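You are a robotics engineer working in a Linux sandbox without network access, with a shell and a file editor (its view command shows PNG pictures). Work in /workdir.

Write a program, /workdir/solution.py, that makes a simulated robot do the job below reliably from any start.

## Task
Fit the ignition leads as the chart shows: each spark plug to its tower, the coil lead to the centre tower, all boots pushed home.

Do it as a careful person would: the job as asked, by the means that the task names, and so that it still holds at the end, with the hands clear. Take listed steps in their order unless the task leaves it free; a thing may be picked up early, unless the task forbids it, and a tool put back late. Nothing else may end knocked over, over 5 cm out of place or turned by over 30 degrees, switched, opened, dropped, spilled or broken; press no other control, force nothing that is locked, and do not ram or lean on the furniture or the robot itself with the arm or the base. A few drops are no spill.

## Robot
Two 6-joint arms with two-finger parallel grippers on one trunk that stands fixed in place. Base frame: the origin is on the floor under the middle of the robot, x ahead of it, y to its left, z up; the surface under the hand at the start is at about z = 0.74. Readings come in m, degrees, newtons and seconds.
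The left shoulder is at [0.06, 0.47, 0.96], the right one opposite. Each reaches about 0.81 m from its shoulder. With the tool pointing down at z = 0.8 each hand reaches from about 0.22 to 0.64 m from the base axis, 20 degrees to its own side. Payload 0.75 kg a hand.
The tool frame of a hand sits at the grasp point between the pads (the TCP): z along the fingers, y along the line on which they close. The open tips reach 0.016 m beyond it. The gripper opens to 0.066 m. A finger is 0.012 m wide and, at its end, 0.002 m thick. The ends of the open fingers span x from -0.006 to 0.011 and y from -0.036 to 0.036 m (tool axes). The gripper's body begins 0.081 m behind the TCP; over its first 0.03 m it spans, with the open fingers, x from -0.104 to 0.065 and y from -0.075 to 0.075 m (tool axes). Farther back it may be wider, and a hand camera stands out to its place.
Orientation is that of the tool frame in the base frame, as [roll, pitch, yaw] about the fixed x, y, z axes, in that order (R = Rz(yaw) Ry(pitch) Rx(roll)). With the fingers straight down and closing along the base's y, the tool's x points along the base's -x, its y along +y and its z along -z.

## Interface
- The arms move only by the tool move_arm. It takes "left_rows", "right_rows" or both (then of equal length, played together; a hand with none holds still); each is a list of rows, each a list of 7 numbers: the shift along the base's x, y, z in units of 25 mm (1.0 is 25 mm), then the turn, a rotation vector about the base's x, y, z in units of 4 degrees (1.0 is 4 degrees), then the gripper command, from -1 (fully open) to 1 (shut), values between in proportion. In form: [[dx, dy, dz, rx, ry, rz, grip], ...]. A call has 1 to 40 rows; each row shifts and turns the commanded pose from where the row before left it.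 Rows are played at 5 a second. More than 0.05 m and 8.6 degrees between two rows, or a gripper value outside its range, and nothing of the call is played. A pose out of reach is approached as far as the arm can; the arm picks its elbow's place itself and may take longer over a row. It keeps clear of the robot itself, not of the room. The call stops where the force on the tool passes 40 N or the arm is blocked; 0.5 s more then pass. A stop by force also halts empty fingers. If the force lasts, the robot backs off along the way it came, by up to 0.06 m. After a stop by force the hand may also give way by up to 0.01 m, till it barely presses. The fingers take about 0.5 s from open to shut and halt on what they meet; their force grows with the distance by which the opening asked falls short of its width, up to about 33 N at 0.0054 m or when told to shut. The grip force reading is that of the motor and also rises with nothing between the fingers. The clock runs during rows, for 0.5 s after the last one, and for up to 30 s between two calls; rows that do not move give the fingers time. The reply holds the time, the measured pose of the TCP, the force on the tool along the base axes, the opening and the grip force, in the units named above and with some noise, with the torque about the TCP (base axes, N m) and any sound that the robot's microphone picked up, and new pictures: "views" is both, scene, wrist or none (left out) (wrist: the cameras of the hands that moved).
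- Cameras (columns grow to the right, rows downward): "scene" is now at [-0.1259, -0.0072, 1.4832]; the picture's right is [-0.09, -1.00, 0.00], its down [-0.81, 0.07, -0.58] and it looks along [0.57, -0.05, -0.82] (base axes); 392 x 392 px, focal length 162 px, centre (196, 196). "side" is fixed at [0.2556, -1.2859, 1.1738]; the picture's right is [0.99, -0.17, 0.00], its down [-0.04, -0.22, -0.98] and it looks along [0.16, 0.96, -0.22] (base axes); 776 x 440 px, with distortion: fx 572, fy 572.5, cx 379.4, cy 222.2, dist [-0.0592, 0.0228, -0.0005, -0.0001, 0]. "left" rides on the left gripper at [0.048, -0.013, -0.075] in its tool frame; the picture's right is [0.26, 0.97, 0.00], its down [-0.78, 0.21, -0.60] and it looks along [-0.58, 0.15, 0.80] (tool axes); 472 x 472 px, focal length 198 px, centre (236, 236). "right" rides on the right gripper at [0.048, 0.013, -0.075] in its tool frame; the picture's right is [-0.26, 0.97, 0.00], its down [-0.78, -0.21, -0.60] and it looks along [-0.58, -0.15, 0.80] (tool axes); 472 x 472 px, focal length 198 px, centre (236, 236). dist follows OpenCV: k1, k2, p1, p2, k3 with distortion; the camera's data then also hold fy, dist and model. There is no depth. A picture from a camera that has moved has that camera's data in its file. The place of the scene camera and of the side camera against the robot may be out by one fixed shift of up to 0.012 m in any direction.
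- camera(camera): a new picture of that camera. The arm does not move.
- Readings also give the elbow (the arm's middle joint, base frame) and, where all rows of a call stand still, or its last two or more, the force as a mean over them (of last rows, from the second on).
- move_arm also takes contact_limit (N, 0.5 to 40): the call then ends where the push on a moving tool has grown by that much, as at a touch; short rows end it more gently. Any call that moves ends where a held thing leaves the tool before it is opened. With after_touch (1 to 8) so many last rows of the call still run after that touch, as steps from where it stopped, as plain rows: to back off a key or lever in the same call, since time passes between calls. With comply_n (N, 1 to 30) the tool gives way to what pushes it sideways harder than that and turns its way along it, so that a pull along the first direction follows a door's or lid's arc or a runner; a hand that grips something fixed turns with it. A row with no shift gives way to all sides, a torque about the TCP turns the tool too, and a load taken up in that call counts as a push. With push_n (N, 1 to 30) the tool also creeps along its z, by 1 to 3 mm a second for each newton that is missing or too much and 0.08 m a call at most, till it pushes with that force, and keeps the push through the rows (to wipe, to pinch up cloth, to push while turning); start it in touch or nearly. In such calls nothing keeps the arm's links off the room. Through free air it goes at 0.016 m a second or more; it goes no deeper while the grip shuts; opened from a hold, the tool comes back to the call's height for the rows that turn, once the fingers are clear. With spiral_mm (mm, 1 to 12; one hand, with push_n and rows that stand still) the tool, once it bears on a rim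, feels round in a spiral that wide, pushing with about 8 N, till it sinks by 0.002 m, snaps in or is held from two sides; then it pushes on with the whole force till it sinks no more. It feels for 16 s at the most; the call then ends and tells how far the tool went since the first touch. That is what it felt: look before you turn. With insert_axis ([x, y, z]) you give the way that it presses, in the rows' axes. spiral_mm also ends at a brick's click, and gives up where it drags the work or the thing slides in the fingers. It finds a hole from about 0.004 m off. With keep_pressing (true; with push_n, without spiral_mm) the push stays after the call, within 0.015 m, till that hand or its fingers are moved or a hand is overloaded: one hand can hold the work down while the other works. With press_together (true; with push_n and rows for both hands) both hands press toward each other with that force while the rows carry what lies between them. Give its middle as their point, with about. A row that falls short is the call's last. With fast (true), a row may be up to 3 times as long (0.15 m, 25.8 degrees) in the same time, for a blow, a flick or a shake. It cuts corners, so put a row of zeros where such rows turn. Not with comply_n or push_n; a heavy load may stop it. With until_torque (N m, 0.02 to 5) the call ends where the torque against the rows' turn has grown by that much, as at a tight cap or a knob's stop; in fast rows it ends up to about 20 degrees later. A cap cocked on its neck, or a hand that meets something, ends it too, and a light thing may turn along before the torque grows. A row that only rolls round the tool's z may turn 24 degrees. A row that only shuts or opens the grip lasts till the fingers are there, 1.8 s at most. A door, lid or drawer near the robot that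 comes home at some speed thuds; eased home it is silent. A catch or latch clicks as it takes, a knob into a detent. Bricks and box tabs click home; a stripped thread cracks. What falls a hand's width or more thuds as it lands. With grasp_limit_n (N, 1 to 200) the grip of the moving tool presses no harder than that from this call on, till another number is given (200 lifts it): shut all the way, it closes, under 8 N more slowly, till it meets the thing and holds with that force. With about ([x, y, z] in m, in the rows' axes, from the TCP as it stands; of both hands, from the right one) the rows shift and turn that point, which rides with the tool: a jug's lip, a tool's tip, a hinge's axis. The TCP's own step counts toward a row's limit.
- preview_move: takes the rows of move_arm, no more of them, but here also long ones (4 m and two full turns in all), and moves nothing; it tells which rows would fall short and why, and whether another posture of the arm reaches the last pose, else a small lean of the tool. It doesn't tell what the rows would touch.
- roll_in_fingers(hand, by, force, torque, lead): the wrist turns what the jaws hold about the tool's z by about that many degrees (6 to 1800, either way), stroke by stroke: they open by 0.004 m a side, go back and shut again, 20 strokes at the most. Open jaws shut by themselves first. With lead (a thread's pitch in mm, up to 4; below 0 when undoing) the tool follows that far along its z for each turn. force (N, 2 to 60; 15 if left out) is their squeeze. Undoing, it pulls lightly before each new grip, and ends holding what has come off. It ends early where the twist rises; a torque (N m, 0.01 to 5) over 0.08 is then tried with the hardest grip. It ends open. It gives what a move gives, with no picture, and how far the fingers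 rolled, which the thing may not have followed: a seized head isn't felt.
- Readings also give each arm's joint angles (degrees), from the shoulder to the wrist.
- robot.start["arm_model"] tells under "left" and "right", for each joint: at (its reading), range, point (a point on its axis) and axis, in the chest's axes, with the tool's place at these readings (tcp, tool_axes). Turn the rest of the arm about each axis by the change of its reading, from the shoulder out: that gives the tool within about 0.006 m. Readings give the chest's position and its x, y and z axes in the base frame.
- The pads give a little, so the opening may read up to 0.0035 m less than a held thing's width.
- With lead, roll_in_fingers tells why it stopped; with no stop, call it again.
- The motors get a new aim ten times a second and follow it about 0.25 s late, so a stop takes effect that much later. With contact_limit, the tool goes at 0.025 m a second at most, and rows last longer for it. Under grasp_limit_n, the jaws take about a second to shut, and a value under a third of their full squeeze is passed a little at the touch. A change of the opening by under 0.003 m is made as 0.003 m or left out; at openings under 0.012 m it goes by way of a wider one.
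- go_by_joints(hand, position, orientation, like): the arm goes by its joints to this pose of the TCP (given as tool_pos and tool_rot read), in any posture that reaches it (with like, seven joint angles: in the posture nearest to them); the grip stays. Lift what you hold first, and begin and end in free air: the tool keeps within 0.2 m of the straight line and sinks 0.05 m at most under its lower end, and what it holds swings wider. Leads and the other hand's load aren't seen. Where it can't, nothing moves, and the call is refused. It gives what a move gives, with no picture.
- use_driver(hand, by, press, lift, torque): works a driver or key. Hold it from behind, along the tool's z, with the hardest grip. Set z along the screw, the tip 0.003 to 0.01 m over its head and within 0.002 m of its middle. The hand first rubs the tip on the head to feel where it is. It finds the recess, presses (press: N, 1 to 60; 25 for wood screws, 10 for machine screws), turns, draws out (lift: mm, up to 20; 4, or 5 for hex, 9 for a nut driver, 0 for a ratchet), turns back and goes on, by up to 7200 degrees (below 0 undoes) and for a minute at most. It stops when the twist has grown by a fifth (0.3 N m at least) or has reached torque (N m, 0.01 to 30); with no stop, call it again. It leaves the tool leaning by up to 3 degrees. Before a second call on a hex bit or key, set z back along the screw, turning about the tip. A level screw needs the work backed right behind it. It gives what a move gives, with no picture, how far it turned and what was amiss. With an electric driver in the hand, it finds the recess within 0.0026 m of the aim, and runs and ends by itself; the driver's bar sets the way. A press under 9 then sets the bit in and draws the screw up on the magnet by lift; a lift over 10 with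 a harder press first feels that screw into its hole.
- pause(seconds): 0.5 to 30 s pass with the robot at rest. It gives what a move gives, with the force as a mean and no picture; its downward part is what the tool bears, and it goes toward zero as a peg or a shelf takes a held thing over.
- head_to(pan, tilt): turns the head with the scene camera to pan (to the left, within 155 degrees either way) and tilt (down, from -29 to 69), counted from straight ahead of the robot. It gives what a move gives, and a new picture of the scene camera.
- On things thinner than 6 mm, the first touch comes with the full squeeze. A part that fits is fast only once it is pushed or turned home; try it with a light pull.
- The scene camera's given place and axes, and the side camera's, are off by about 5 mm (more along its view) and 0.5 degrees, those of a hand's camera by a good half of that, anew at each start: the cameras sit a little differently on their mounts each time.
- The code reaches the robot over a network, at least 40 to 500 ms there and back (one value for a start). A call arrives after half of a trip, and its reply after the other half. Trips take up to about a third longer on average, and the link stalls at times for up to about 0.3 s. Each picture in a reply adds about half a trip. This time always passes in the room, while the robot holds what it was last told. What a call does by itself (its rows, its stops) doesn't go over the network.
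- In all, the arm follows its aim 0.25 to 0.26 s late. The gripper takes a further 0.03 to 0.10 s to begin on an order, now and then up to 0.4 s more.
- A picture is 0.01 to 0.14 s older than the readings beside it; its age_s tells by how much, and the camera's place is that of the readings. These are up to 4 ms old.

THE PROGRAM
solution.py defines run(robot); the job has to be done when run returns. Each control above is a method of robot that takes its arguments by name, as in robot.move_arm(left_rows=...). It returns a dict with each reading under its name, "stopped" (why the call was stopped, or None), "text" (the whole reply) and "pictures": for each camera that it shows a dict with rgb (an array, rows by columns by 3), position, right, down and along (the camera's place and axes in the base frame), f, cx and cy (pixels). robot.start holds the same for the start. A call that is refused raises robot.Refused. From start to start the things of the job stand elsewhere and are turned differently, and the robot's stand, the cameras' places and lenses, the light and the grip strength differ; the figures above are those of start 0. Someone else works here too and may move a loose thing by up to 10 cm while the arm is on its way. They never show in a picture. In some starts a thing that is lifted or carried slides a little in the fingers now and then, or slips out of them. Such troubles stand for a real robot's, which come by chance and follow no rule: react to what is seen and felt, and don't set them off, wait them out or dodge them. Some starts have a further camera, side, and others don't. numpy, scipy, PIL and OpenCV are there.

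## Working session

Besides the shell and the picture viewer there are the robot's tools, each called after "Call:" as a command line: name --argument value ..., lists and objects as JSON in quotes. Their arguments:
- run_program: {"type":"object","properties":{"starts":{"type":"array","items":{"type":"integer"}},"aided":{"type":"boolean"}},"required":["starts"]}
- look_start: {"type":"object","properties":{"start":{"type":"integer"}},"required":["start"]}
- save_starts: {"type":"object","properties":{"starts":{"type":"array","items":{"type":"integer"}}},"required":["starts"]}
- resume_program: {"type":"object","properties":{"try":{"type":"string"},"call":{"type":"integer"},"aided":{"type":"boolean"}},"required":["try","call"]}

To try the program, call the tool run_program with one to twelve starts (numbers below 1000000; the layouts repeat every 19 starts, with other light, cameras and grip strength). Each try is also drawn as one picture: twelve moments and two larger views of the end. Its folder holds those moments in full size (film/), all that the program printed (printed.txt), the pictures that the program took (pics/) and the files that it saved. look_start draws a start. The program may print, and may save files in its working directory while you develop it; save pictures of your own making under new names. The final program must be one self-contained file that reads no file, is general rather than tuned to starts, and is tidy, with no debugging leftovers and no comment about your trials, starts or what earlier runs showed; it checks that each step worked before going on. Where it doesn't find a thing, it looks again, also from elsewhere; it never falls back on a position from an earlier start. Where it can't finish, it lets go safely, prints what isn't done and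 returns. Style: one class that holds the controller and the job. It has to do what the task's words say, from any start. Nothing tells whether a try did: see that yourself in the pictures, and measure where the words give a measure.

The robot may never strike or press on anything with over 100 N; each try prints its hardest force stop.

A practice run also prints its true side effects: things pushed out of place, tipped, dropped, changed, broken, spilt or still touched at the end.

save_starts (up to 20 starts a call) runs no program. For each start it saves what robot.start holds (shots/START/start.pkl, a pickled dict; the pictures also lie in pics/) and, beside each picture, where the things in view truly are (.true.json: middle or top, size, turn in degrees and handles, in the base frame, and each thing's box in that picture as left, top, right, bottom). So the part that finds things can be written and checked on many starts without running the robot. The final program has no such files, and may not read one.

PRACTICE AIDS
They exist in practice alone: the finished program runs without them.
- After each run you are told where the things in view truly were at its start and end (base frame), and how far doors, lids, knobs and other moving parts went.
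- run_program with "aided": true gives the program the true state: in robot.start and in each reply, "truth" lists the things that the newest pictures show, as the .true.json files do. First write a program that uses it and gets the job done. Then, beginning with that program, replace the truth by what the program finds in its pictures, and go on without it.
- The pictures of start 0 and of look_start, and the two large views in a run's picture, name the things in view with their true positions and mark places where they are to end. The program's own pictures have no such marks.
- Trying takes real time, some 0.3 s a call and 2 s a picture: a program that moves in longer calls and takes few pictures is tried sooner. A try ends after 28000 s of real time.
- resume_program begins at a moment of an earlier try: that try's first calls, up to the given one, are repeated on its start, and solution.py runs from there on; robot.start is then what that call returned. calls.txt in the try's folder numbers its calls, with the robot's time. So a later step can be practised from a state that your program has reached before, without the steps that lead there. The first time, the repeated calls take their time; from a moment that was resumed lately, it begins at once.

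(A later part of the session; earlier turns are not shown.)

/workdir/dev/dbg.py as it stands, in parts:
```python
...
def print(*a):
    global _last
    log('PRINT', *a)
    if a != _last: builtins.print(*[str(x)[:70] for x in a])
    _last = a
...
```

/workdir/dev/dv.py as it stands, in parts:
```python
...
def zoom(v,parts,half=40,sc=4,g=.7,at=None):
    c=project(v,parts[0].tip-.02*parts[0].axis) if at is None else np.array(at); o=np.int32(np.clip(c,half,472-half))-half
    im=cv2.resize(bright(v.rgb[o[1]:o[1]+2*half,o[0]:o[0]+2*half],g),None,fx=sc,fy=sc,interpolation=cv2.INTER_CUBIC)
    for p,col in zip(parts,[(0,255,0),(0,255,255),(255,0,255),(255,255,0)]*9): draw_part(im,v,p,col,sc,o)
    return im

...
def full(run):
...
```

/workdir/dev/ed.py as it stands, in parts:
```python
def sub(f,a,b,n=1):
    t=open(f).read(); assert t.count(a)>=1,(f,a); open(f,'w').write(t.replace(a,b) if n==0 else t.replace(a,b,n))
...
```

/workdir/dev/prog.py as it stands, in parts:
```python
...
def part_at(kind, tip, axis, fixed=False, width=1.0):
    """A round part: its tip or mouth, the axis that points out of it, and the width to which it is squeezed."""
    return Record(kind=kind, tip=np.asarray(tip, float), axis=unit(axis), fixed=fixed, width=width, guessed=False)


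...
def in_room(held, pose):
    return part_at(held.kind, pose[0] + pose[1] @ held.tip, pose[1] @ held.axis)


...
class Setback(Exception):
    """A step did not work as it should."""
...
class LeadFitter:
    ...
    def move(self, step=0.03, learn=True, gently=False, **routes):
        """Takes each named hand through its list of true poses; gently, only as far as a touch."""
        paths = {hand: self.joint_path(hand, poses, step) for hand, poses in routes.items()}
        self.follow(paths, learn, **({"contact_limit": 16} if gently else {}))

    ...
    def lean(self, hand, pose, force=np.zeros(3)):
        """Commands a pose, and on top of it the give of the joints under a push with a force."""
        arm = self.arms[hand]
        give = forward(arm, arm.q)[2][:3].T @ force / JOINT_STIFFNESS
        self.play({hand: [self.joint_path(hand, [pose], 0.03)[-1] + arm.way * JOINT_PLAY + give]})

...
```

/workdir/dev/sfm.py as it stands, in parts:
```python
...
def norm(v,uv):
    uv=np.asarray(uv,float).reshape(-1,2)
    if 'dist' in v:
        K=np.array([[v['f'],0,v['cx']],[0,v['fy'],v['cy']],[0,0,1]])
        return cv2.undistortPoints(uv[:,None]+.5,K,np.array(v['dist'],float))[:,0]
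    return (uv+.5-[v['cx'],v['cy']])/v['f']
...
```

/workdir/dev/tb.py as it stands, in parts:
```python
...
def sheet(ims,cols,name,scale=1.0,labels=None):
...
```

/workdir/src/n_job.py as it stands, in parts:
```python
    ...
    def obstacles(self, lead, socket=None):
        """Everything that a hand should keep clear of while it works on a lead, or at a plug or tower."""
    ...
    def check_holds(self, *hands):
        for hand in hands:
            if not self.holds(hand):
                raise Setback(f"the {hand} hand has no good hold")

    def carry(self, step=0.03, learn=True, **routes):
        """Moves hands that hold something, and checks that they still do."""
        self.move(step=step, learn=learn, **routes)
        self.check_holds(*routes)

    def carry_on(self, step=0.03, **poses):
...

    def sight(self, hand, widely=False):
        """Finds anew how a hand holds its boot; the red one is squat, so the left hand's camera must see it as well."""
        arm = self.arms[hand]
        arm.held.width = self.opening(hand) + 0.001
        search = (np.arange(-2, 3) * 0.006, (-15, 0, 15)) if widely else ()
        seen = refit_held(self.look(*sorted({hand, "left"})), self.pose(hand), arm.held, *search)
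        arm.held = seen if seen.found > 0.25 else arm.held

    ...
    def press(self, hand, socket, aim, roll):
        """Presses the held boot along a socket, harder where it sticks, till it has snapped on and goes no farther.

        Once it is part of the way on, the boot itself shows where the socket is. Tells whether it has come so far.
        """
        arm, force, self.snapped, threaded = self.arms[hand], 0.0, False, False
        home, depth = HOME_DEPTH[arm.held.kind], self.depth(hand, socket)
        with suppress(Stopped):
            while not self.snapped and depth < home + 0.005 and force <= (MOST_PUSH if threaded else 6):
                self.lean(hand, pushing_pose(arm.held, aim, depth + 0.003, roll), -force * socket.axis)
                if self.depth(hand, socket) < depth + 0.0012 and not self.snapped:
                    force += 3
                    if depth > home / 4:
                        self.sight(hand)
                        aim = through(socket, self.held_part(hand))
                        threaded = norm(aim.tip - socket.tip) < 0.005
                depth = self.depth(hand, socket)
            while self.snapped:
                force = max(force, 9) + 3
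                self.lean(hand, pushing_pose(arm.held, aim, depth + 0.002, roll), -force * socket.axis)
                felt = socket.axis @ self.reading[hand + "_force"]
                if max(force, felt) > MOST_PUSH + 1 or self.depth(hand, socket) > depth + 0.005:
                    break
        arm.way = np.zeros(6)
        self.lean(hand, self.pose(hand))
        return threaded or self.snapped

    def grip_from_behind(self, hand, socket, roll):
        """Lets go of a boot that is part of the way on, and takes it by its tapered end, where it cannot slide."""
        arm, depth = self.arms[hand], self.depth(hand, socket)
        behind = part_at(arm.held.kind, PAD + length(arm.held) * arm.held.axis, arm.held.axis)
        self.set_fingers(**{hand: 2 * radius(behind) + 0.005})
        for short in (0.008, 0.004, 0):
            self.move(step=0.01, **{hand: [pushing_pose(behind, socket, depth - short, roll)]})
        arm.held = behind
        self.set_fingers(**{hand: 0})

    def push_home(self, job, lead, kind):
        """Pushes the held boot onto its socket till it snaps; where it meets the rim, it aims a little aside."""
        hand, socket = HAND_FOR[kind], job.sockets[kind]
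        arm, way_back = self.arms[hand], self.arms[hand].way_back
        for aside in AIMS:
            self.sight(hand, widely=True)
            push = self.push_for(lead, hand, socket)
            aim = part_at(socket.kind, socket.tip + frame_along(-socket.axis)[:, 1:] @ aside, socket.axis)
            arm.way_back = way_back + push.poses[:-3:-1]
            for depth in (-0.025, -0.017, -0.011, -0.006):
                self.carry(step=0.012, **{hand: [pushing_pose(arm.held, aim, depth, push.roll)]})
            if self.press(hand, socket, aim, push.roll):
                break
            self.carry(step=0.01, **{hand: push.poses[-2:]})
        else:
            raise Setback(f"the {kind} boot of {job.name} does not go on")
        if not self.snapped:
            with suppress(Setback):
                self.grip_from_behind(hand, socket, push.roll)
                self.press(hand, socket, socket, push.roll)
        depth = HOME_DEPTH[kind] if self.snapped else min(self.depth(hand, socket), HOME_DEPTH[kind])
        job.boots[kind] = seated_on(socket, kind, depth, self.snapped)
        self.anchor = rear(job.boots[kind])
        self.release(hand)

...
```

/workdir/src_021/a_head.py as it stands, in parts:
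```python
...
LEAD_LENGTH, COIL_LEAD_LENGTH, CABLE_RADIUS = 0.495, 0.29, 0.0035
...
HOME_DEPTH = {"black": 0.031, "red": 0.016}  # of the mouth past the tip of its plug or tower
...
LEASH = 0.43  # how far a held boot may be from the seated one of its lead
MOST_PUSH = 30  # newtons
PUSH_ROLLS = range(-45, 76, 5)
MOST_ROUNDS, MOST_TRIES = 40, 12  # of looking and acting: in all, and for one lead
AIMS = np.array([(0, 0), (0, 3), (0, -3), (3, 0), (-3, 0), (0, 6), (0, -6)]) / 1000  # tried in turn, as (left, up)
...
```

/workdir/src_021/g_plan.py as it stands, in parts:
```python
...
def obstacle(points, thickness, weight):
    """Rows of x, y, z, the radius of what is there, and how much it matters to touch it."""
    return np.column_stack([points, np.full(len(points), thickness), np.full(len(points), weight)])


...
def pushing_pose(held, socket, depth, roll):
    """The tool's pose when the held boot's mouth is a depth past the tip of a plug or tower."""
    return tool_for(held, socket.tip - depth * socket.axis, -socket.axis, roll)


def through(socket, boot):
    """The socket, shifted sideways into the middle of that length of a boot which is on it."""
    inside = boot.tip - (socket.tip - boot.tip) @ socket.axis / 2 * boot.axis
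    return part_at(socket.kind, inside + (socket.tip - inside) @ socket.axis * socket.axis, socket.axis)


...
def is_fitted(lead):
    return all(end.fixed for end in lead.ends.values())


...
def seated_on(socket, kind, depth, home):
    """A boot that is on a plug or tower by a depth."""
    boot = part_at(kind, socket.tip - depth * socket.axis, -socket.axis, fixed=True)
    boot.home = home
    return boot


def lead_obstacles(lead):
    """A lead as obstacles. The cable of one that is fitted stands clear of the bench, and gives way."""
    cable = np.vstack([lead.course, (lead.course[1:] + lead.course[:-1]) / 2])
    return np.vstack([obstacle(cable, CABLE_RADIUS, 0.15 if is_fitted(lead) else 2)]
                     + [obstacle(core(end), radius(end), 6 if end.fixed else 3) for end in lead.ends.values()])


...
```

```bash
cd /workdir; cat dev/lg.sh; awk '$1>=255 && $1<=450' runs/021_start71/log.txt | cut -c1-190 | head -150
```

```text
#!/bin/bash
# compact log: lg.sh RUN [from] [to]
grep -v '^ *[0-9.]*       ' /workdir/runs/*$1/log.txt | grep -v 'heard: snap' | awk -v a=${2:-0} -v b=${3:-99999} '{if ($1+0>0 && $1 ~ /^[0-9]+\.[0-9]$/) t=$1+0; if (t>=a && t<=b) print}' | tr -s ' ' | cut -c1-${W:-135}
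 255.3       pick r at [409 -257 770] err [-1.4 0.6 -0.2] [-0.5  0.   0.3] F [0. 1. 2.] op 0.0338
 256.2       pick r at [411 -260 763] err [0.7 0.5 0.1] [ 0.3 -0.  -0.4] F [0. 1. 2.] op 0.0338
 257.0       pick r at [412 -263 760] err [1.4 -1.1 0.6] [-0.2 -0.2 -0.1] F [2. 0. 1.] op 0.0338
 257.9       pick r at [410 -261 758] err [-0.6 0.9 -0.7] [ 0.   0.1 -0. ] F [1. 1. 1.] op 0.0338
 259.1    held left [9.8 0.0 7.8] slant 56 0.0167
 259.1    held right [0.9 0.0 8.7] slant 73 0.0129
 261.1       lift_plug_lead l at [373 256 796] err [7.0 10.5 -0.3] [ 0.6 -0.9  1.3] F [-2. -1. -5.] op 0.0167
 261.1       lift_plug_lead r at [410 -251 790] err [1.2 1.2 0.8] [ 0.3  0.1 -0. ] F [-1. -1. -3.] op 0.0129
 262.0       lift_plug_lead l at [373 257 797] err [0.1 -4.6 0.9] [-0.1 -0.2 -0.4] F [  4. -10.  -5.] op 0.0167
 262.0       lift_plug_lead r at [410 -256 792] err [-0.6 1.5 1.4] [ 0.  -0.2  0.4] F [ 5.  4. -3.] op 0.0129
 262.8       lift_plug_lead l at [372 258 796] err [0.2 -6.6 0.6] [-0.3 -0.2 -0.6] F [  4. -11.  -5.] op 0.0167
 262.8       lift_plug_lead r at [407 -260 788] err [-3.9 -0.4 -1.7] [-0.2  0.2  0.3] F [2. 2. 0.] op 0.0129
 263.6       lift_plug_lead l at [373 259 797] err [0.7 -7.9 1.3] [-0.6 -0.4 -0.6] F [  4. -12.  -4.] op 0.0167
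 263.6       lift_plug_lead r at [408 -261 789] err [-2.4 1.6 -1.1] [-0.2 -0.1  0.4] F [-0.  0. -3.] op 0.0129
 263.6    TUG 467 -> 480 [  4. -12.  -4.] [-0.  0. -3.]
 264.8       lift_plug_lead l at [336 254 805] err [6.2 -0.3 3.3] [ 0.4 -0.7  0.8] F [ 4. -4. -2.] op 0.0167
 264.8       lift_plug_lead r at [331 -254 799] err [1.5 -0.1 1.5] [-0.2 -0.5  0.4] F [ 4.  3. -3.] op 0.0129
 265.7       lift_plug_lead l at [329 245 801] err [-0.8 -0.8 -0.5] [-0.3 -0.2  0.3] F [-3.  4.  1.] op 0.0167
 265.7       lift_plug_lead r at [329 -262 798] err [-0.6 0.5 0.3] [ 0.1 -0.2 -0.4] F [ 3.  4. -2.] op 0.0129
 266.9       lift_plug_lead l at [328 245 880] err [-1.7 -0.7 -0.9] [0.3 0.  0.5] F [ 0.  1. -4.] op 0.0167
 266.9       lift_plug_lead r at [332 -262 879] err [2.3 1.1 1.4] [-0.  -0.1 -0.1] F [-0. -1. -3.] op 0.0129
 268.3       lift_plug_lead l at [331 266 993] err [1.4 0.1 1.9] [-0.4 -0.1 -0.7] F [-1.  1. -3.] op 0.0167
 268.3       lift_plug_lead r at [328 -241 987] err [-1.3 1.6 -1.4] [0.2 0.2 0.4] F [ 0.  0. -4.] op 0.0129
 272.3       picked l at [409 128 895] err [-3.1 1.0 -5.8] [0.2 2.2 0.8] F [-5.  5. -0.] op 0.0167
 272.3       picked r at [460 -245 931] err [-0.5 -2.7 -4.9] [ 0.3  2.  -0.3] F [-5.  0.  0.] op 0.0129
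 273.1       picked l at [413 129 898] err [1.5 1.4 -2.0] [ 0.1  0.1 -0. ] F [ 6. -6. -1.] op 0.0167
 273.1 PUSH black
 274.1    SIGHT l [-2.4 14.5] slant 64 moved [13.5 -5.6] f0.51 
 275.8       push_home l at [400 128 858] err [-0.4 0.6 2.7] [ 0.1 -0.5  0. ] F [-5.  5. -0.] op 0.0167
 276.7       push_home l at [408 128 852] err [-0.3 0.5 -0.7] [0.  0.4 0.2] F [-6.  5.  0.] op 0.0167
 277.5       push_home l at [413 126 849] err [-0.3 -1.2 -0.7] [-0.2 -0.1 -0.2] F [-6.  4.  1.] op 0.0167
 278.3       push_home l at [418 127 848] err [-0.1 -0.7 0.1] [ 0.3  0.1 -0. ] F [-6.  5.  0.] op 0.0167
 279.1       lean 0N mouth [-2.9 0.9 1.0] F [-4.  3. -0.] op 0.0167
 280.0       lean 0N mouth [0.1 1.1 0.3] F [-6.  6. -2.] op 0.0167
 280.8       lean 0N mouth [2.5 0.4 1.0] F [-6.  4. -2.] op 0.0167
 281.6       lean 0N mouth [4.6 0.2 1.7] F [-6.  5. -2.] op 0.0167
 282.4       lean 0N mouth [6.4 0.5 0.6] F [-6.  6. -2.] op 0.0167
 283.3       lean 0N mouth [9.1 0.6 0.5] F [-5.  5. -3.] op 0.0167
 284.1       lean 0N mouth [12.7 -0.0 1.4] F [-7.  6. -2.] op 0.0167
 284.9       lean 0N mouth [16.2 0.1 1.7] F [-6.  5. -3.] op 0.0167
 285.8       lean 0N mouth [19.7 0.3 0.9] F [-5.  5. -2.] op 0.0167
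 286.6       lean 0N mouth [22.0 0.1 0.4] F [-6.  6. -3.] op 0.0167
 287.4       lean 0N mouth [23.2 -0.0 -0.3] F [-6.  5. -3.] op 0.0167
 288.2       lean 0N mouth [24.0 -0.1 -0.7] F [-5.  5. -2.] op 0.0167
 289.0       sight l [-1.1 14.2] slant 61 moved [-1.3 1.9] f0.53 
 289.9       lean 3N mouth [30.0 0.1 -5.6] F [ 0. -7.  6.] op 0.0171
 290.8       lean 3N mouth [30.5 0.1 -6.0] F [-9.  6. -4.] op 0.0167
 291.6       sight l [-3.6 14.7] slant 66 moved [2.3 -3.5] f0.47 
 292.5       lean 6N mouth [34.8 -0.4 -3.7] F [-16.   7.  -1.] op 0.0167
 293.4       lean 6N mouth [34.9 -0.4 -3.9] F [-18.   9.  -2.] op 0.0167
 294.2       sight l [-3.6 15.0] slant 68 moved [0.1 -0.3] f0.47 
 295.1       lean 9N mouth [35.4 -0.5 -4.2] F [-21.   7.  -3.] op 0.0167
 295.9       sight l [-3.7 15.4] slant 69 moved [0.3 -0.3] f0.52 
 296.8       lean 12N mouth [36.1 -0.6 -4.7] F [-22.   7.  -3.] op 0.0167
 297.6       sight l [-3.6 15.5] slant 71 moved [-0.0 -0.9] f0.48 
 298.6       lean 0N mouth [36.3 -0.9 -4.1] F [ 0. -4.  7.] op 0.0167
 298.6    PRESS left from -6 to 36.3 on True snapped False 35:6 35:9 36:12
 301.0       push_home l at [433 128 837] err [1.0 1.4 -2.4] [0.2 0.1 0.1] F [ 7. -6. -2.] op 0.0228
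 301.8       push_home l at [434 126 839] err [-1.2 -0.0 1.6] [-0.2 -0.   0. ] F [-6.  5.  1.] op 0.0228
 302.6       push_home l at [440 128 836] err [1.0 1.1 0.1] [-0.2 -0.1  0.1] F [-7.  5. -2.] op 0.0228
 304.7       lean 0N mouth [37.4 0.2 0.6] F [-2.  5. -7.] op 0.0163
 304.7    PRESS left from 37 to 37.4 on False snapped False 
 307.1       release l at [445 124 879] err [-0.2 -3.7 -2.5] [ 0.2  0.3 -0.2] F [-0.  1. -4.] op 0.0236
 308.8       pushed r at [462 -242 936] err [1.7 0.0 0.3] [-0.1  0.1  0.1] F [ 7.  1. -2.] op 0.0129
 314.1 PUSH red
 315.1    SIGHT r [-1.0 10.3] slant 76 moved [2.2 -0.3] f0.71 
 317.2       push_home r at [457 -243 888] err [-2.6 -0.3 0.3] [-0.1  0.2 -0.3] F [0. 0. 2.] op 0.0129
 318.1       push_home r at [465 -243 883] err [-0.7 0.3 0.5] [ 0.3 -0.1  0.1] F [-6. -1.  0.] op 0.0129
 318.9       push_home r at [469 -243 877] err [-0.3 -0.5 -1.2] [-0.1 -0.1  0.3] F [-6. -0.  0.] op 0.0163
 319.7       push_home r at [474 -243 874] err [1.0 -0.1 -0.0] [-0.2  0.1 -0. ] F [-6. -1.  1.] op 0.0186
 320.5       lean 0N mouth [-2.6 0.5 0.8] F [-4. -0. -2.] op 0.0186
 321.4       lean 0N mouth [-1.4 0.8 1.0] F [-4. -1. -3.] op 0.0186
 322.2       lean 3N mouth [3.1 0.1 1.5] F [-5. -0. -4.] op 0.0186
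 323.0       lean 3N mouth [7.7 -1.0 1.1] F [-5. -1. -3.] op 0.0186
 323.8       lean 3N mouth [10.1 0.5 0.4] F [-7. -1. -3.] op 0.0186
 324.7       lean 3N mouth [12.9 0.3 0.2] F [-10.  -2.  -4.] op 0.0186
 325.5       lean 3N mouth [14.1 0.4 0.1] F [-11.  -3.  -4.] op 0.0186
 326.3       lean 3N mouth [14.6 0.4 0.2] F [-14.  -3.  -5.] op 0.0186
 327.1       sight r [1.8 9.6] slant 77 moved [-2.9 -0.6] f0.56 
 328.1       lean 6N mouth [12.7 -0.1 0.5] F [-17.  -4.  -3.] op 0.0186
 328.9       sight r [2.0 9.4] slant 78 moved [-0.3 -0.2] f0.57 
 329.9       lean 9N mouth [14.4 -0.0 0.3] F [-17.  -3.  -2.] op 0.0186
 330.7       lean 9N mouth [15.0 -0.0 0.3] F [-17.  -2.  -2.] op 0.0186
 331.5       sight r [2.0 9.4] slant 78 moved [-0.0 -0.2] f0.48 
 332.6    [reply] None ['heard: snap']
 332.6       lean 12N mouth [17.1 0.2 -0.1] F [-21.  -3.  -5.] op 0.0186
 333.4       lean 15N mouth [17.3 0.3 -0.2] F [-22.  -2.  -3.] op 0.0186
 334.3       lean 18N mouth [17.9 0.8 -0.3] F [-25.  -1.  -2.] op 0.019
 335.1       lean 21N mouth [17.9 0.8 -0.3] F [-25.  -2.   0.] op 0.0186
 335.9       lean 24N mouth [17.9 0.8 -0.3] F [-30.  -1.  -1.] op 0.0186
 336.8       lean 27N mouth [18.0 0.9 -0.3] F [-30.  -1.  -1.] op 0.0186
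 337.6       lean 30N mouth [18.1 0.8 -0.2] F [-35.  -2.  -2.] op 0.0186
 338.4       lean 0N mouth [17.9 0.9 -0.6] F [-4. -3.  0.] op 0.0186
 338.4    PRESS right from -5 to 17.9 on True snapped True 13:6 14:9 17:12 !
 341.1       release r at [504 -275 877] err [-0.5 2.2 -1.8] [ 0.4 -0.1 -0.2] F [-1. -0. -2.] op 0.0258
 363.9 STOCK 2 cpu 13s views 92 - 103
 363.9    plan b[461 128 814]h1e-25F 0.0
 363.9 FIT the lead of plug 2
 363.9 PICK left b[461 128 814]h1e-25F cost 0.0 slant 55 head 1 roll 0 front 0.448
 385.5       pick l at [447 127 859] err [-1.5 -0.7 -5.3] [0.2 0.2 0.3] F [-1.  1. -3.] op 0.0308
 386.4       pick l at [450 126 861] err [-0.1 -1.9 4.7] [-0.1 -0.2 -0. ] F [-7.  6.  0.] op 0.0308
 387.8       pick l at [451 128 848] err [-0.2 0.3 -0.2] [0.1 0.1 0.1] F [ 0. -1.  2.] op 0.0308
 388.8       pick l at [453 129 839] err [-0.1 0.9 0.5] [0.1 0.2 0.1] F [ 1. -2.  2.] op 0.0308
 389.7       pick l at [455 128 830] err [0.8 0.2 -0.4] [-0.1 -0.3 -0.1] F [ 0. -2.  3.] op 0.0308
 390.6       pick l at [455 128 826] err [-0.5 -0.2 -0.8] [-0.2  0.1 -0.1] F [-5.  5.  1.] op 0.0308
 391.8    held left [2.5 0.0 8.3] slant 55 0.0167
 395.4       picked l at [405 130 850] err [1.1 1.7 -0.2] [ 0.3 -0.3  0.4] F [ 5. -6. -2.] op 0.0167
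 396.4       picked l at [405 128 897] err [0.8 0.1 -2.7] [0.3 0.3 0.4] F [ 0.  0. -4.] op 0.0167
 397.2       picked l at [405 127 902] err [0.9 -1.4 2.0] [-0.3 -0.2 -0.2] F [ 5. -5. -1.] op 0.0167
 397.2 PUSH black
 398.2    SIGHT l [8.2 4.5] slant 56 moved [-6.9 -0.5] f0.55 
 400.2       push_home l at [407 128 848] err [-3.4 0.1 1.4] [-0.   0.  -0.2] F [ 1. -2.  2.] op 0.0167
 401.1       push_home l at [417 130 842] err [-0.8 1.4 -1.1] [ 0.1  0.2 -0.1] F [-5.  4. -0.] op 0.0167
 401.9       push_home l at [424 129 841] err [0.6 0.1 0.2] [0.1 0.1 0.1] F [-4.  4. -0.] op 0.0167
 402.7       push_home l at [427 127 838] err [-0.4 -1.5 -0.3] [-0.1 -0.2  0.2] F [-4.  5.  0.] op 0.0167
 403.5       lean 0N mouth [-2.7 -0.3 0.1] F [-6.  4. -1.] op 0.0167
 404.5       lean 0N mouth [2.1 -1.1 1.2] F [-4.  4. -2.] op 0.0167
 405.3       lean 0N mouth [6.8 -0.7 1.0] F [-5.  5. -2.] op 0.0167
 406.1       lean 0N mouth [10.6 -0.2 0.8] F [-6.  5. -2.] op 0.0167
 406.9       lean 0N mouth [14.3 -0.7 0.6] F [-6.  6. -3.] op 0.0167
 407.7       lean 0N mouth [16.2 -0.4 0.5] F [-10.   7.  -1.] op 0.0167
 408.6       lean 0N mouth [17.8 -0.4 0.5] F [-12.   8.   0.] op 0.0167
 409.4       lean 0N mouth [18.7 -0.5 0.5] F [-11.   8.  -1.] op 0.0167
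 410.3       sight l [8.6 3.4] slant 55 moved [-1.0 -0.1] f0.61 
 411.4       lean 3N mouth [21.9 -0.7 0.6] F [-8.  5. -1.] op 0.0167
 412.2       lean 3N mouth [22.8 -0.5 0.5] F [-15.   9.   1.] op 0.0167
 413.0       sight l [8.7 2.5] slant 55 moved [-0.6 -0.5] f0.67 
 414.0       lean 6N mouth [22.7 -0.3 0.9] F [-20.  10.  -0.] op 0.0167
 414.8       sight l [8.9 2.1] slant 55 moved [-0.4 -0.1] f0.69 
 415.8       lean 9N mouth [23.2 -0.2 1.1] F [-23.   9.   1.] op 0.0167
 416.6       sight l [8.9 1.9] slant 55 moved [-0.1 -0.1] f0.68 
 417.5       lean 12N mouth [23.6 -0.2 1.0] F [-26.   9.   1.] op 0.0167
 418.4       sight l [9.1 1.9] slant 54 moved [-0.2 0.1] f0.68 
 419.3       lean 15N mouth [27.0 -0.1 1.0] F [-23.   7.   1.] op 0.0167
 420.1    [reply] None ['heard: snap']
 420.1       lean 15N mouth [29.1 -0.2 0.9] F [-24.   8.  -0.] op 0.0167
 420.9       lean 18N mouth [30.7 -0.2 1.2] F [-29.   8.   0.] op 0.0167
 421.7       lean 21N mouth [30.9 -0.2 1.1] F [-35.  11.  -1.] op 0.0167
 422.6       lean 0N mouth [30.4 -0.5 1.1] F [-8.  3.  2.] op 0.0167
 422.6    PRESS left from -6 to 30.4 on True snapped True 23:6 23:9 24:12 27:15 !
 425.3       release l at [457 136 863] err [1.5 0.1 -2.7] [ 0.   0.2 -0.4] F [ 5. -6. -2.] op 0.0228
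 447.0 STOCK 3 cpu 14s views 113 - 124
 447.0    plan b[351 269 748]h91e-1s0.94 1.0
 447.0    plan r[361 -275 750]h-88e-1s0.94 0.9
 447.0 FIT the lead of plug 3
 447.0 PICK left b[351 269 748]h91e-1s0.94 cost 1.0 slant 70 head 91 roll 0 front 0.271
 447.0 PICK right r[361 -275 750]h-88e-1s0.94 cost 0.9 slant 51 head -76 roll 0 front 0.271
```

```bash
cd /workdir; cat dev/dv.py | head -80; sed -n '/^def refit_held/,/^def /p' src/d_parts.py; sed -n '/^def fit_parts/,/^def /p' src/d_parts.py
```

```text
import sys, glob, pickle, time
sys.path.insert(0,'/workdir/dev')
from prog import *
import prog
from tb import sheet
np.set_printoptions(precision=4, suppress=True, linewidth=170)
def load(run=None):
    d=sorted(glob.glob(f'/workdir/runs/*{run or ""}*/dump.pkl'))[-1] if not (run and run.startswith('/')) else run
    D=pickle.load(open(d,'rb'))
    s=LeadFitter.__new__(LeadFitter); s.arms={h:Record(**a) for h,a in D['arms'].items()}; s.table=D['table']; s.data=D['data']; s.dir=d[:-9]
    V=[Record(**v,features=None) for v in D['views']]
    for v in V:
        if not hasattr(v,'postures'): v.postures={w.hand:w.q for w in V if w.t==v.t}; v.postures.setdefault(OTHER[v.hand],s.arms[OTHER[v.hand]].q)
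    for h,a in s.arms.items(): a.white=getattr(a,'white',np.float32(128)); a.side=SIDE[h]
    for v in V: s.place_view(v)
    if np.ndim(a.white)==0: s.balance_colours(V[:16])
    return s,V
def plane(v,o,ex,ey,w,h,res):
    G=np.array(o)+np.arange(w)[None,:,None]*res*np.array(ex)+np.arange(h)[:,None,None]*res*np.array(ey)
    return sample(v.rgb,project(v,G))
def grid(im,step):
    im=im.copy()
    for k in range(0,im.shape[1],step): im[::4,k]=(0,255,0) if k%(5*step) else (255,255,0)
    for k in range(0,im.shape[0],step): im[k,::4]=(0,255,0) if k%(5*step) else (255,255,0)
    return im
def bright(im,g=.6): return (255*(im/255.)**g).astype(np.uint8)
import json
def true_boots(T):
    """(kind, centre, axis toward the mouth) from a truth list"""
    out=[]
    for t in T:
        if 'boot' in t['name']: out.append(t)
    return out
def shot_truth(st):
    seen={}
    for f in glob.glob(f'/workdir/shots/{st%19}/pics/*.true.json'):
        for t in json.load(open(f))['things']: seen[(t['name'],tuple(t['centre']))]=t
    return list(seen.values())
def draw_part(im,v,p,col=(0,255,0),sc=1,org=(0,0)):
    pts,_=outline(v,p)
    for u in (project(v,p.tip+pts)+.5-org)*sc-.5:
        if np.abs(u).max()<5000: cv2.circle(im,tuple(np.int32(u*16)),12,col,-1,cv2.LINE_AA,4)
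def zoom(v,parts,half=40,sc=4,g=.7,at=None):
    c=project(v,parts[0].tip-.02*parts[0].axis) if at is None else np.array(at); o=np.int32(np.clip(c,half,472-half))-half
    im=cv2.resize(bright(v.rgb[o[1]:o[1]+2*half,o[0]:o[0]+2*half],g),None,fx=sc,fy=sc,interpolation=cv2.INTER_CUBIC)
    for p,col in zip(parts,[(0,255,0),(0,255,255),(255,0,255),(255,255,0)]*9): draw_part(im,v,p,col,sc,o)
    return im

def rigged(run):
    s,V=load(run); f=f'{s.dir}/rig.pkl'
    import os
    if not os.path.exists(f):
        pts=s.calibrate(V[:24]); c=find_cap(V[:24]); r=find_plug_row(V[:24],c)
        P=fit_parts(V[:24],[part_at('plug',p,r.axis) for p in r.tips],(.004,.003,.002,.001))
        pickle.dump((pts,c,P,s.table,{h:a.errors for h,a in s.arms.items()}),open(f,'wb'))
    s.pts,s.cap,s.plugs,s.table,E=pickle.load(open(f,'rb'))
    for h in E: s.arms[h].errors=E[h]
    for v in V: s.place_view(v)
    s.rig=model_rig(s.plugs,s.cap,s.table,s.pts)
    return s,V
def mosaic(s,V,res=.0016,w=640,h=260,o=(.62,.5)):
    G=np.array([*o,s.table+.004])+np.arange(w)[None,:,None]*res*-Y+np.arange(h)[:,None,None]*res*-X
    acc=np.zeros((h,w,3));wt=np.zeros((h,w))+1e-6
    for v in V:
        p=project(v,G); f=sample(v.free,p)/norm(G-v.place,axis=-1)**6
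        acc+=sample(v.rgb,p)*f[...,None]; wt+=f
    return bright((acc/wt[...,None]).astype(np.uint8),.8), (lambda P:(np.array(o)-np.asarray(P)[...,:2])[...,::-1]/res)
COLS=[(0,255,0),(0,255,255),(255,0,255),(255,255,0),(0,80,255),(255,255,255),(0,0,0)]*3
def draw_leads(im,px,L):
    for l,c in zip(L,COLS):
        cv2.polylines(im,[np.int32(px(l.course)*16)],False,c,1,cv2.LINE_AA,4)
        for e in (l.black,l.red):
            if e is not None: cv2.line(im,*[tuple(np.int32(px(q)*16)) for q in (e.tip,rear(e))],c,3,cv2.LINE_AA,4)
def full(run):
    import __main__
    d=sorted(glob.glob(f'/workdir/runs/*{run}/dump.pkl'))[-1]; D=pickle.load(open(d,'rb'))
    s=LeadFitter.__new__(LeadFitter); s.arms={h:Record(**a) for h,a in D['arms'].items()}; s.table=D['table']; s.data=D['data']; s.dir=d[:-9]; s.rig=D['rig']; s.jobs=D['jobs']
    class Lazy(list):
        def __getitem__(L,k):
            if isinstance(k,slice): return [L[i] for i in range(*k.indices(len(L)))]
def refit_held(views, tool, held, slides=(0,), swings=(0,)):
    """A boot between the pads, in the tool's frame, fitted to pictures; it may have slid along or swung in them."""
    place, R = tool
    views = [Record(**{**vars(view), "place": (view.place - place) @ R, "axes": R.T @ view.axes,
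                       "free": clear_of_fingers(view)}) for view in views]
    grip = held.tip + ((PAD - held.tip) @ held.axis) * held.axis

    def belief(boot):
        return [boot.tip[1] / 0.0003, boot.axis[1] / 0.01, np.cross(grip - boot.tip, boot.axis)[1] / 0.001]

    boots = []
    for slide, swing in product(slides, swings):
        axis = turn(Y, swing) @ held.axis
        guess = part_at(held.kind, grip + ((held.tip - grip) @ held.axis + slide) * axis, axis, width=held.width)
        boots.append(fit_parts(views, [guess], (0.005, 0.003, 0.002), (0.002, 4), belief)[0])
    return max(boots, key=lambda boot: boot.found - 3 * norm(boot.tip - held.tip))
def fit_parts(views, parts, reaches, spread=(0.01, 20), belief=None):
    """Shifts and turns parts as one body onto their outlines in the views, searching by the given reaches.

    The spread (in m and degrees) and the belief, a function of the parts that should be zero, hold them where
    the pictures don't. Gives the parts, each with the share of its outline that was found and its number of points.
    """
    first, pivot = parts, np.mean([part.tip - 0.02 * part.axis for part in parts], 0)
    scale, total = np.repeat([spread[0], np.radians(spread[1])], 3), np.zeros(6)

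    def moved(change):
        R = spin(change[3:])
        return [part_at(part.kind, pivot + change[:3] + R @ (part.tip - pivot), R @ part.axis, width=part.width)
                for part in first]

    for reach in reaches:
        edges = [(view, k, *find_edges(view, part, reach)) for view in views for k, part in enumerate(parts)]
        back = spin(total[3:])

        def gaps(change):
            now, R = moved(change), spin(change[3:]) @ back.T
            return [((project(view, now[k].tip + points @ R.T) - found) * outward).sum(1)
                    for view, k, points, outward, found, _ in edges]

        weights = np.concatenate([edge[5] for edge in edges])
        leeway = np.concatenate([np.full(len(edge[5]), 0.4 + 0.15 * reach * edge[0].f / norm(pivot - edge[0].place))
                                 for edge in edges])

        def misses(change):
            gap = np.concatenate(gaps(change)) / leeway
            return np.r_[np.sign(gap) * np.sqrt(weights * np.log1p(gap ** 2)), change / scale,
                         belief(*moved(change)) if belief else []]

        total = least_squares(misses, total, x_scale=scale, max_nfev=6).x
        parts = moved(total)
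    for k, part in enumerate(parts):
        hits = np.concatenate([edge[5] * (np.abs(gap) < 1.2) for edge, gap in zip(edges, gaps(total)) if edge[1] == k])
        part.seen, part.found = len(hits), hits.sum() / max(len(hits), 1)
    return parts


def radius(part):
```

```bash
cd /workdir; cat src/d_parts.py | sed -n 1,130p
```

```text
def part_at(kind, tip, axis, fixed=False, width=1.0):
    """A round part: its tip or mouth, the axis that points out of it, and the width to which it is squeezed."""
    return Record(kind=kind, tip=np.asarray(tip, float), axis=unit(axis), fixed=fixed, width=width, guessed=False)


def likeness(kind, colour):
    """How much colours look like a kind of thing, from zero to one."""
    red, green, blue = np.moveaxis(colour, -1, 0)
    strength, hue = (red - blue) / (red + blue + 0.1), (green - blue) / np.maximum(red - blue, 0.05)
    if kind == "red":
        return ramp(strength, 0.15, 0.3) * ramp(hue, 0.22, 0.12)
    if kind == "cable":
        return ramp(strength, 0.14, 0.27) * ramp(hue, 0.2, 0.3)
    if kind == "black":
        return ramp(np.abs(strength), 0.2, 0.12) * ramp(green, 0.65, 0.5)
    return ramp(np.abs(strength), 0.25, 0.15) * ramp(green, 0.6, 0.9)


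def surface(part, count=32):
    """Rings of points round a part, from its tip."""
    depths, radii = SHAPES[part.kind].T[..., None]
    around = np.arange(count) * 2 * np.pi / count
    across = np.minimum(radii, part.width / 2) * np.cos(around)
    rings = np.stack(np.broadcast_arrays(-depths, across, radii * np.sin(around)), -1)
    return rings.reshape(-1, 3) @ frame_along(part.axis).T


def outline(view, part):
    """Points on a part's outline in a view, from its tip, and the outward directions in the picture."""
    points = surface(part)
    pixels = project(view, part.tip + points)
    if np.abs(pixels).max() > 2000:
        return np.zeros((0, 3)), np.zeros((0, 2))
    hull = cv2.convexHull(pixels.astype(np.float32), returnPoints=False)[:, 0]
    hull = np.r_[hull, hull[0]]
    steps = np.diff(pixels[hull], axis=0)
    run = np.r_[0, np.cumsum(norm(steps, axis=1))]
    stations = np.arange(0.5, run[-1], max(2.0, run[-1] / 100))
    edge = np.stack([np.interp(stations, run, column) for column in points[hull].T], -1)
    outward = unit(steps[np.searchsorted(run, stations) - 1] @ [[0, -1], [1, 0]])
    if part.kind == "plug":
        depth = -edge @ part.axis
        sides = (depth > 0.007) & (depth < 0.027)
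        edge, outward = edge[sides], outward[sides]
        toward = unit(view.place - part.tip)
        if toward @ part.axis > 0:
            shoulder = -0.006 * part.axis + 0.0032 * unit(toward - (toward @ part.axis) * part.axis)
            forward_way = unit(np.diff(project(view, part.tip + shoulder + np.outer([0, 0.001], part.axis)), axis=0))
            edge, outward = np.vstack([edge, [shoulder] * 3]), np.vstack([outward, *[forward_way] * 3])
    return edge, outward


def find_edges(view, part, reach):
    """For the free points of a part's outline: the points, outward directions, nearest edges and their strengths."""
    points, outward = outline(view, part)
    pixels = project(view, part.tip + points)
    free = sample(view.free, pixels) > 0.99
    points, outward, pixels = points[free], outward[free], pixels[free]
    reach = np.clip(reach * view.f / norm(part.tip - view.place), 1.5, 14)
    offsets = np.arange(-int(2 * reach) - 4, int(2 * reach) + 5) / 2
    across = pixels[:, None] + offsets[:, None] * outward[:, None]
    colours, visible = sample(view.colour, across), sample(view.free, across)
    like = likeness(part.kind, colours)
    contrast = norm(colours[:, 5:-3] - colours[:, 3:-5], axis=-1) * visible[:, :-8] * visible[:, 8:]
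    alike_beyond = 0.8 * like[:, 8:]
    if part.kind == "plug":
        contrast *= colours[:, 5:-3, 2] < colours[:, 3:-5, 2]
        alike_beyond = 0.3 * like[:, 8:]
    if part.kind == "black":  # a bench in shadow is dark too, but less so
        alike_beyond *= ramp(colours[:, 8:, 1] / (colours[:, :-8, 1] + 0.02), 1.45, 1.1)
    fitting = like[:, :-8] * (1 - alike_beyond)
    offsets = offsets[4:-4]
    best = (np.minimum(contrast, 0.3 + 0.2 * contrast) * fitting * (1 - 0.5 * (offsets / reach) ** 2)).argmax(1)
    rows = np.arange(len(points))
    near = np.exp(-0.5 * ((offsets - offsets[best, None]) / 0.8) ** 2) * contrast ** 2 + 1e-9
    found = (near * offsets).sum(1) / near.sum(1)
    return points, outward, pixels + found[:, None] * outward, ramp((contrast * fitting)[rows, best], 0.02, 0.1)


def fit_parts(views, parts, reaches, spread=(0.01, 20), belief=None):
    """Shifts and turns parts as one body onto their outlines in the views, searching by the given reaches.

    The spread (in m and degrees) and the belief, a function of the parts that should be zero, hold them where
    the pictures don't. Gives the parts, each with the share of its outline that was found and its number of points.
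    """
    first, pivot = parts, np.mean([part.tip - 0.02 * part.axis for part in parts], 0)
    scale, total = np.repeat([spread[0], np.radians(spread[1])], 3), np.zeros(6)

    def moved(change):
        R = spin(change[3:])
        return [part_at(part.kind, pivot + change[:3] + R @ (part.tip - pivot), R @ part.axis, width=part.width)
                for part in first]

    for reach in reaches:
        edges = [(view, k, *find_edges(view, part, reach)) for view in views for k, part in enumerate(parts)]
        back = spin(total[3:])

        def gaps(change):
            now, R = moved(change), spin(change[3:]) @ back.T
            return [((project(view, now[k].tip + points @ R.T) - found) * outward).sum(1)
                    for view, k, points, outward, found, _ in edges]

        weights = np.concatenate([edge[5] for edge in edges])
        leeway = np.concatenate([np.full(len(edge[5]), 0.4 + 0.15 * reach * edge[0].f / norm(pivot - edge[0].place))
                                 for edge in edges])

        def misses(change):
            gap = np.concatenate(gaps(change)) / leeway
            return np.r_[np.sign(gap) * np.sqrt(weights * np.log1p(gap ** 2)), change / scale,
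                         belief(*moved(change)) if belief else []]

        total = least_squares(misses, total, x_scale=scale, max_nfev=6).x
        parts = moved(total)
    for k, part in enumerate(parts):
        hits = np.concatenate([edge[5] * (np.abs(gap) < 1.2) for edge, gap in zip(edges, gaps(total)) if edge[1] == k])
        part.seen, part.found = len(hits), hits.sum() / max(len(hits), 1)
    return parts


def radius(part):
    return SHAPES[part.kind][0, 1]


def length(part):
    return SHAPES[part.kind][-1, 0]


def rear(boot):
```

```bash
cd /workdir; cat > dev/t.py <<'E'
from dv import *
s,V=full('021_start71')
ims=[]
idx=[i for i in range(len(V)) if V[i].hand=='left' and 258<V[i].t<300]
for i in idx:
    v=V[i]; print(i,v.t,v.tag)
for a,b in zip(idx,idx[1:]+idx[-1:]):
    v=V[a]; H=v.held; N=V[b].held
    im=zoom(v,[in_room(H,v.tool),in_room(N,v.tool)],half=120,sc=2,g=.6)
    cv2.putText(im,f'{v.t} {v.tag}',(5,20),0,.6,(255,255,0),2); ims.append(im)
sheet(ims[:6],3)
E
cd dev && python3 t.py; sed -n '/^def sheet/,/^def /p' tb.py | head -12
```

```text
74 259.9 picked
76 274.1 sightW
77 289.0 sight
78 291.6 sight
79 294.2 sight
80 295.9 sight
81 297.6 sight
def sheet(ims,cols,name,scale=1.0,labels=None):
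    h=max(i.shape[0] for i in ims);w=max(i.shape[1] for i in ims)
    out=[]
    for k,i in enumerate(ims):
        o=np.zeros((h,w,3),np.uint8)
        if i.ndim==2: i=np.dstack([i]*3)
        o[:i.shape[0],:i.shape[1]]=i
        if scale!=1: o=cv2.resize(o,None,fx=scale,fy=scale,interpolation=cv2.INTER_CUBIC if scale>1 else cv2.INTER_AREA)
        if labels is not None: cv2.putText(o,str(labels[k]),(4,16),0,0.55,(0,255,0),2)
        out.append(o)
    while len(out)%cols: out.append(np.zeros_like(out[0]))
    cv2.imwrite('/workdir/v/'+name+'.png',np.vstack([np.hstack(out[r:r+cols]) for r in range(0,len(out),cols)])[...,::-1])Traceback (most recent call last):
  File "/workdir/dev/t.py", line 11, in <module>
    sheet(ims[:6],3)
    ~~~~~^^^^^^^^^^^
TypeError: sheet() missing 1 required positional argument: 'name'
```

```bash
cd /workdir/dev; sed -i 's/sheet(ims\[:6\],3)/sheet(ims[:6],3,"a")/' t.py; python3 t.py >/dev/null
```

```text
(no output)
```

View /workdir/v/a.png

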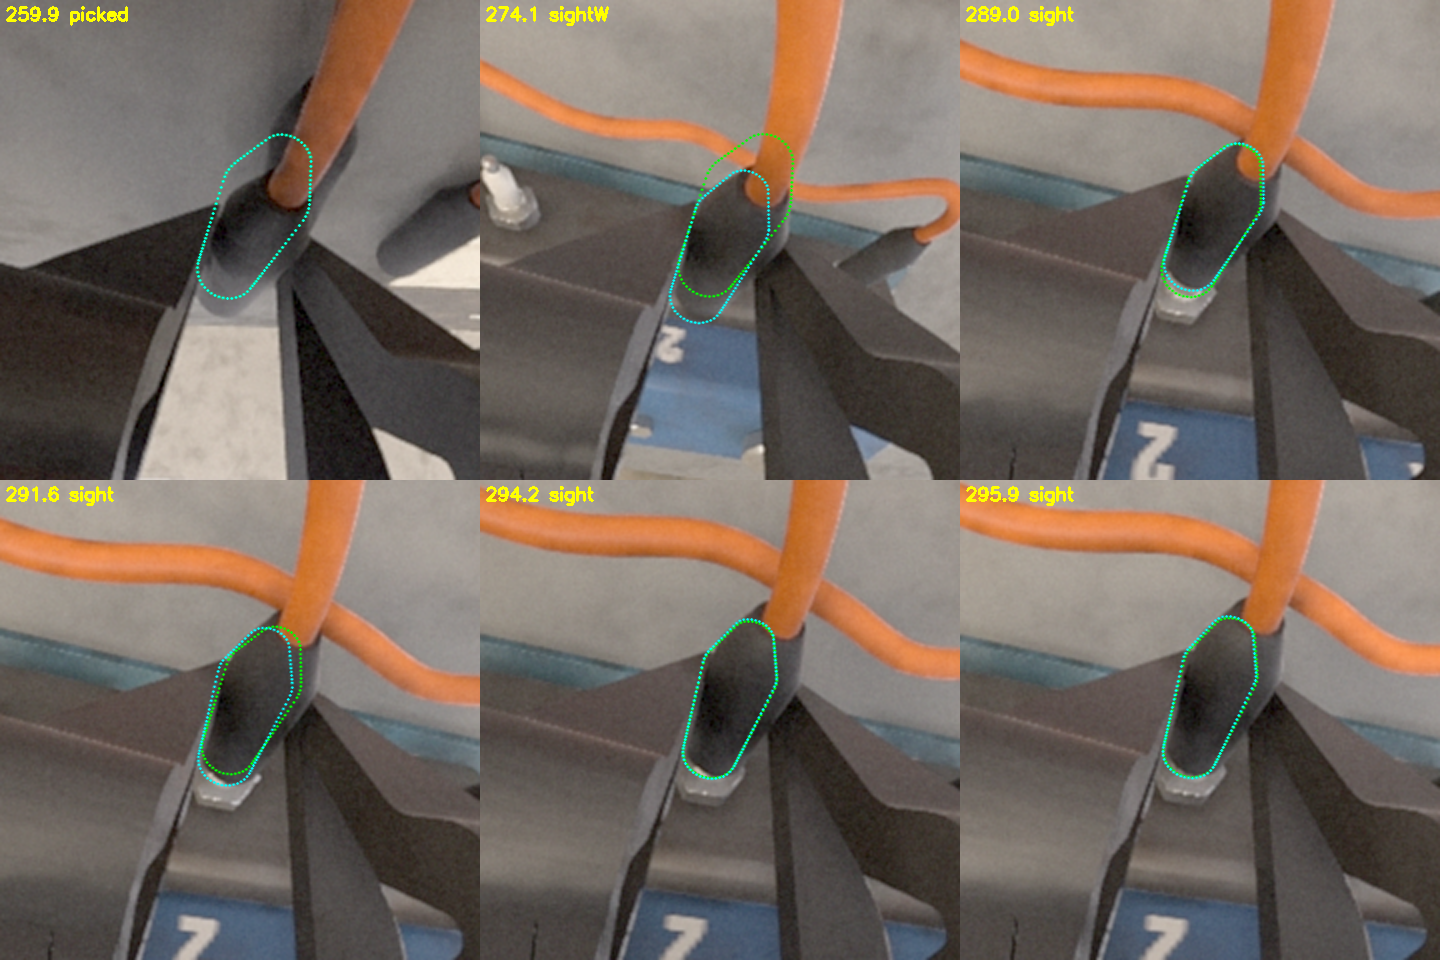

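```bash
cd /workdir/dev; cat ed.py; cat > e1.py <<'E'
from ed import *
sub('g_plan.py','''    """A lead as obstacles. The cable of one that is fitted stands clear of the bench, and gives way."""
    cable = np.vstack([lead.course, (lead.course[1:] + lead.course[:-1]) / 2])
    return np.vstack([obstacle(cable, CABLE_RADIUS, 0.15 if is_fitted(lead) else 2)]
''','''    """A lead as obstacles. The cable of one that is fitted gives way, but less so near its plug."""
    cable = np.vstack([lead.course, (lead.course[1:] + lead.course[:-1]) / 2])
    weights = np.where(norm(cable - cable[0], axis=1) < 0.1, 0.5, 0.15) if is_fitted(lead) else 2
    return np.vstack([obstacle(cable, CABLE_RADIUS, weights)]
''')
sub('g_plan.py','''    """The socket, shifted sideways into the middle of that length of a boot which is on it."""
    inside = boot.tip - (socket.tip - boot.tip) @ socket.axis / 2 * boot.axis
    return part_at(socket.kind, inside + (socket.tip - inside) @ socket.axis * socket.axis, socket.axis)
''','''    """The socket as a boot on it shows it: shifted into the middle of the boot, and in line with one that is far on."""
    depth = (socket.tip - boot.tip) @ socket.axis
    axis = -boot.axis if depth > 0.021 else socket.axis
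    return part_at(socket.kind, boot.tip + depth / 2 * (axis - boot.axis), axis)
''')
sub('n_job.py','''        """Moves hands that hold something, and checks that they still do."""
        self.move(step=step, learn=learn, **routes)
        self.check_holds(*routes)
''','''        """Moves hands that hold something, and checks that they still do and that no boot is pulled off."""
        self.move(step=step, learn=learn, **routes)
        self.check_holds(*routes)
        if "pop" in self.reading["text"]:
            raise Setback("a boot has come off")
''')
sub('n_job.py','''            while self.snapped:
                force = max(force, 9) + 3
                self.lean(hand, pushing_pose(arm.held, aim, depth + 0.002, roll), -force * socket.axis)
                felt = socket.axis @ self.reading[hand + "_force"]
                if max(force, felt) > MOST_PUSH + 1 or self.depth(hand, socket) > depth + 0.005:
                    break
''','''            for force, twist in SEATING if self.snapped else ():
                self.lean(hand, pushing_pose(arm.held, aim, depth + 0.002, roll + twist), -force * socket.axis)
                felt = socket.axis @ self.reading[hand + "_force"]
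                if (felt > MOST_PUSH - 2 and not twist) or self.depth(hand, socket) > depth + 0.005:
                    break
''')
sub('a_head.py','''MOST_PUSH = 30  # newtons
''','''MOST_PUSH = 30  # newtons
SEATING = (12, 4), (12, -4), (15, 0), (18, 0), (21, 0), (24, 0), (27, 0)  # after the snap, as (newtons, twist)
''')
sub('n_job.py','''    def sight(self, hand, widely=False):''','''    def likely_depth(self, hand, socket):
        """The same after a push: home where the boot has snapped on, and short of that where it has not."""
        home = HOME_DEPTH[self.arms[hand].held.kind]
        return home if self.snapped else min(self.depth(hand, socket), 0.8 * home)

    def sight(self, hand, widely=False):''')
sub('n_job.py','''        arm, depth = self.arms[hand], self.depth(hand, socket)
        behind''','''        arm, depth = self.arms[hand], self.likely_depth(hand, socket)
        behind''')
sub('n_job.py','''        depth = HOME_DEPTH[kind] if self.snapped else min(self.depth(hand, socket), HOME_DEPTH[kind])
        job.boots[kind] = seated_on(socket, kind, depth, self.snapped)
''','''        job.boots[kind] = seated_on(socket, kind, self.likely_depth(hand, socket), self.snapped)
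''')
E
python3 e1.py; cd ..; dev/build.sh x4.py; python3 dev/names.py; grep -h "heard" runs/0{17,18,19,20,21}*/log.txt | sed 's/.*heard/heard/' | sort | uniq -c | sort -rn | head -20
```

```text
def sub(f,a,b,n=1):
    t=open(f).read(); assert t.count(a)>=1,(f,a); open(f,'w').write(t.replace(a,b) if n==0 else t.replace(a,b,n))
def cut(f,a,b,new):
    t=open(f).read(); i=t.index(a); j=t.index(b,i) if b else len(t); open(f,'w').write(t[:i]+new+t[j:])
undefined set()
unused ['__init__']
no attr []
long []
    392 heard: snap']
      1 heard: thud, thud, thud']
      1 heard: thud']
      1 heard: thud', 'stopped in row 4 (left hand): the held thing left the tool; the commanded pose is now the measured one']
      1 heard: pop']Traceback (most recent call last):
  File "/workdir/dev/e1.py", line 2, in <module>
    sub('g_plan.py','''    """A lead as obstacles. The cable of one that is fitted stands clear of the bench, and gives way."""
    ~~~^^^^^^^^^^^^^^^^^^^^^^^^^^^^^^^^^^^^^^^^^^^^^^^^^^^^^^^^^^^^^^^^^^^^^^^^^^^^^^^^^^^^^^^^^^^^^^^^^^^^^^^^^^^^^^^^^^^^^^^^
        cable = np.vstack([lead.course, (lead.course[1:] + lead.course[:-1]) / 2])
        ^^^^^^^^^^^^^^^^^^^^^^^^^^^^^^^^^^^^^^^^^^^^^^^^^^^^^^^^^^^^^^^^^^^^^^^^^^
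    ...<4 lines>...
        return np.vstack([obstacle(cable, CABLE_RADIUS, weights)]
        ^^^^^^^^^^^^^^^^^^^^^^^^^^^^^^^^^^^^^^^^^^^^^^^^^^^^^^^^^
    ''')
    ^^^^
  File "/workdir/dev/ed.py", line 2, in sub
    t=open(f).read(); assert t.count(a)>=1,(f,a); open(f,'w').write(t.replace(a,b) if n==0 else t.replace(a,b,n))
      ~~~~^^^
FileNotFoundError: [Errno 2] No such file or directory: 'g_plan.py'
```

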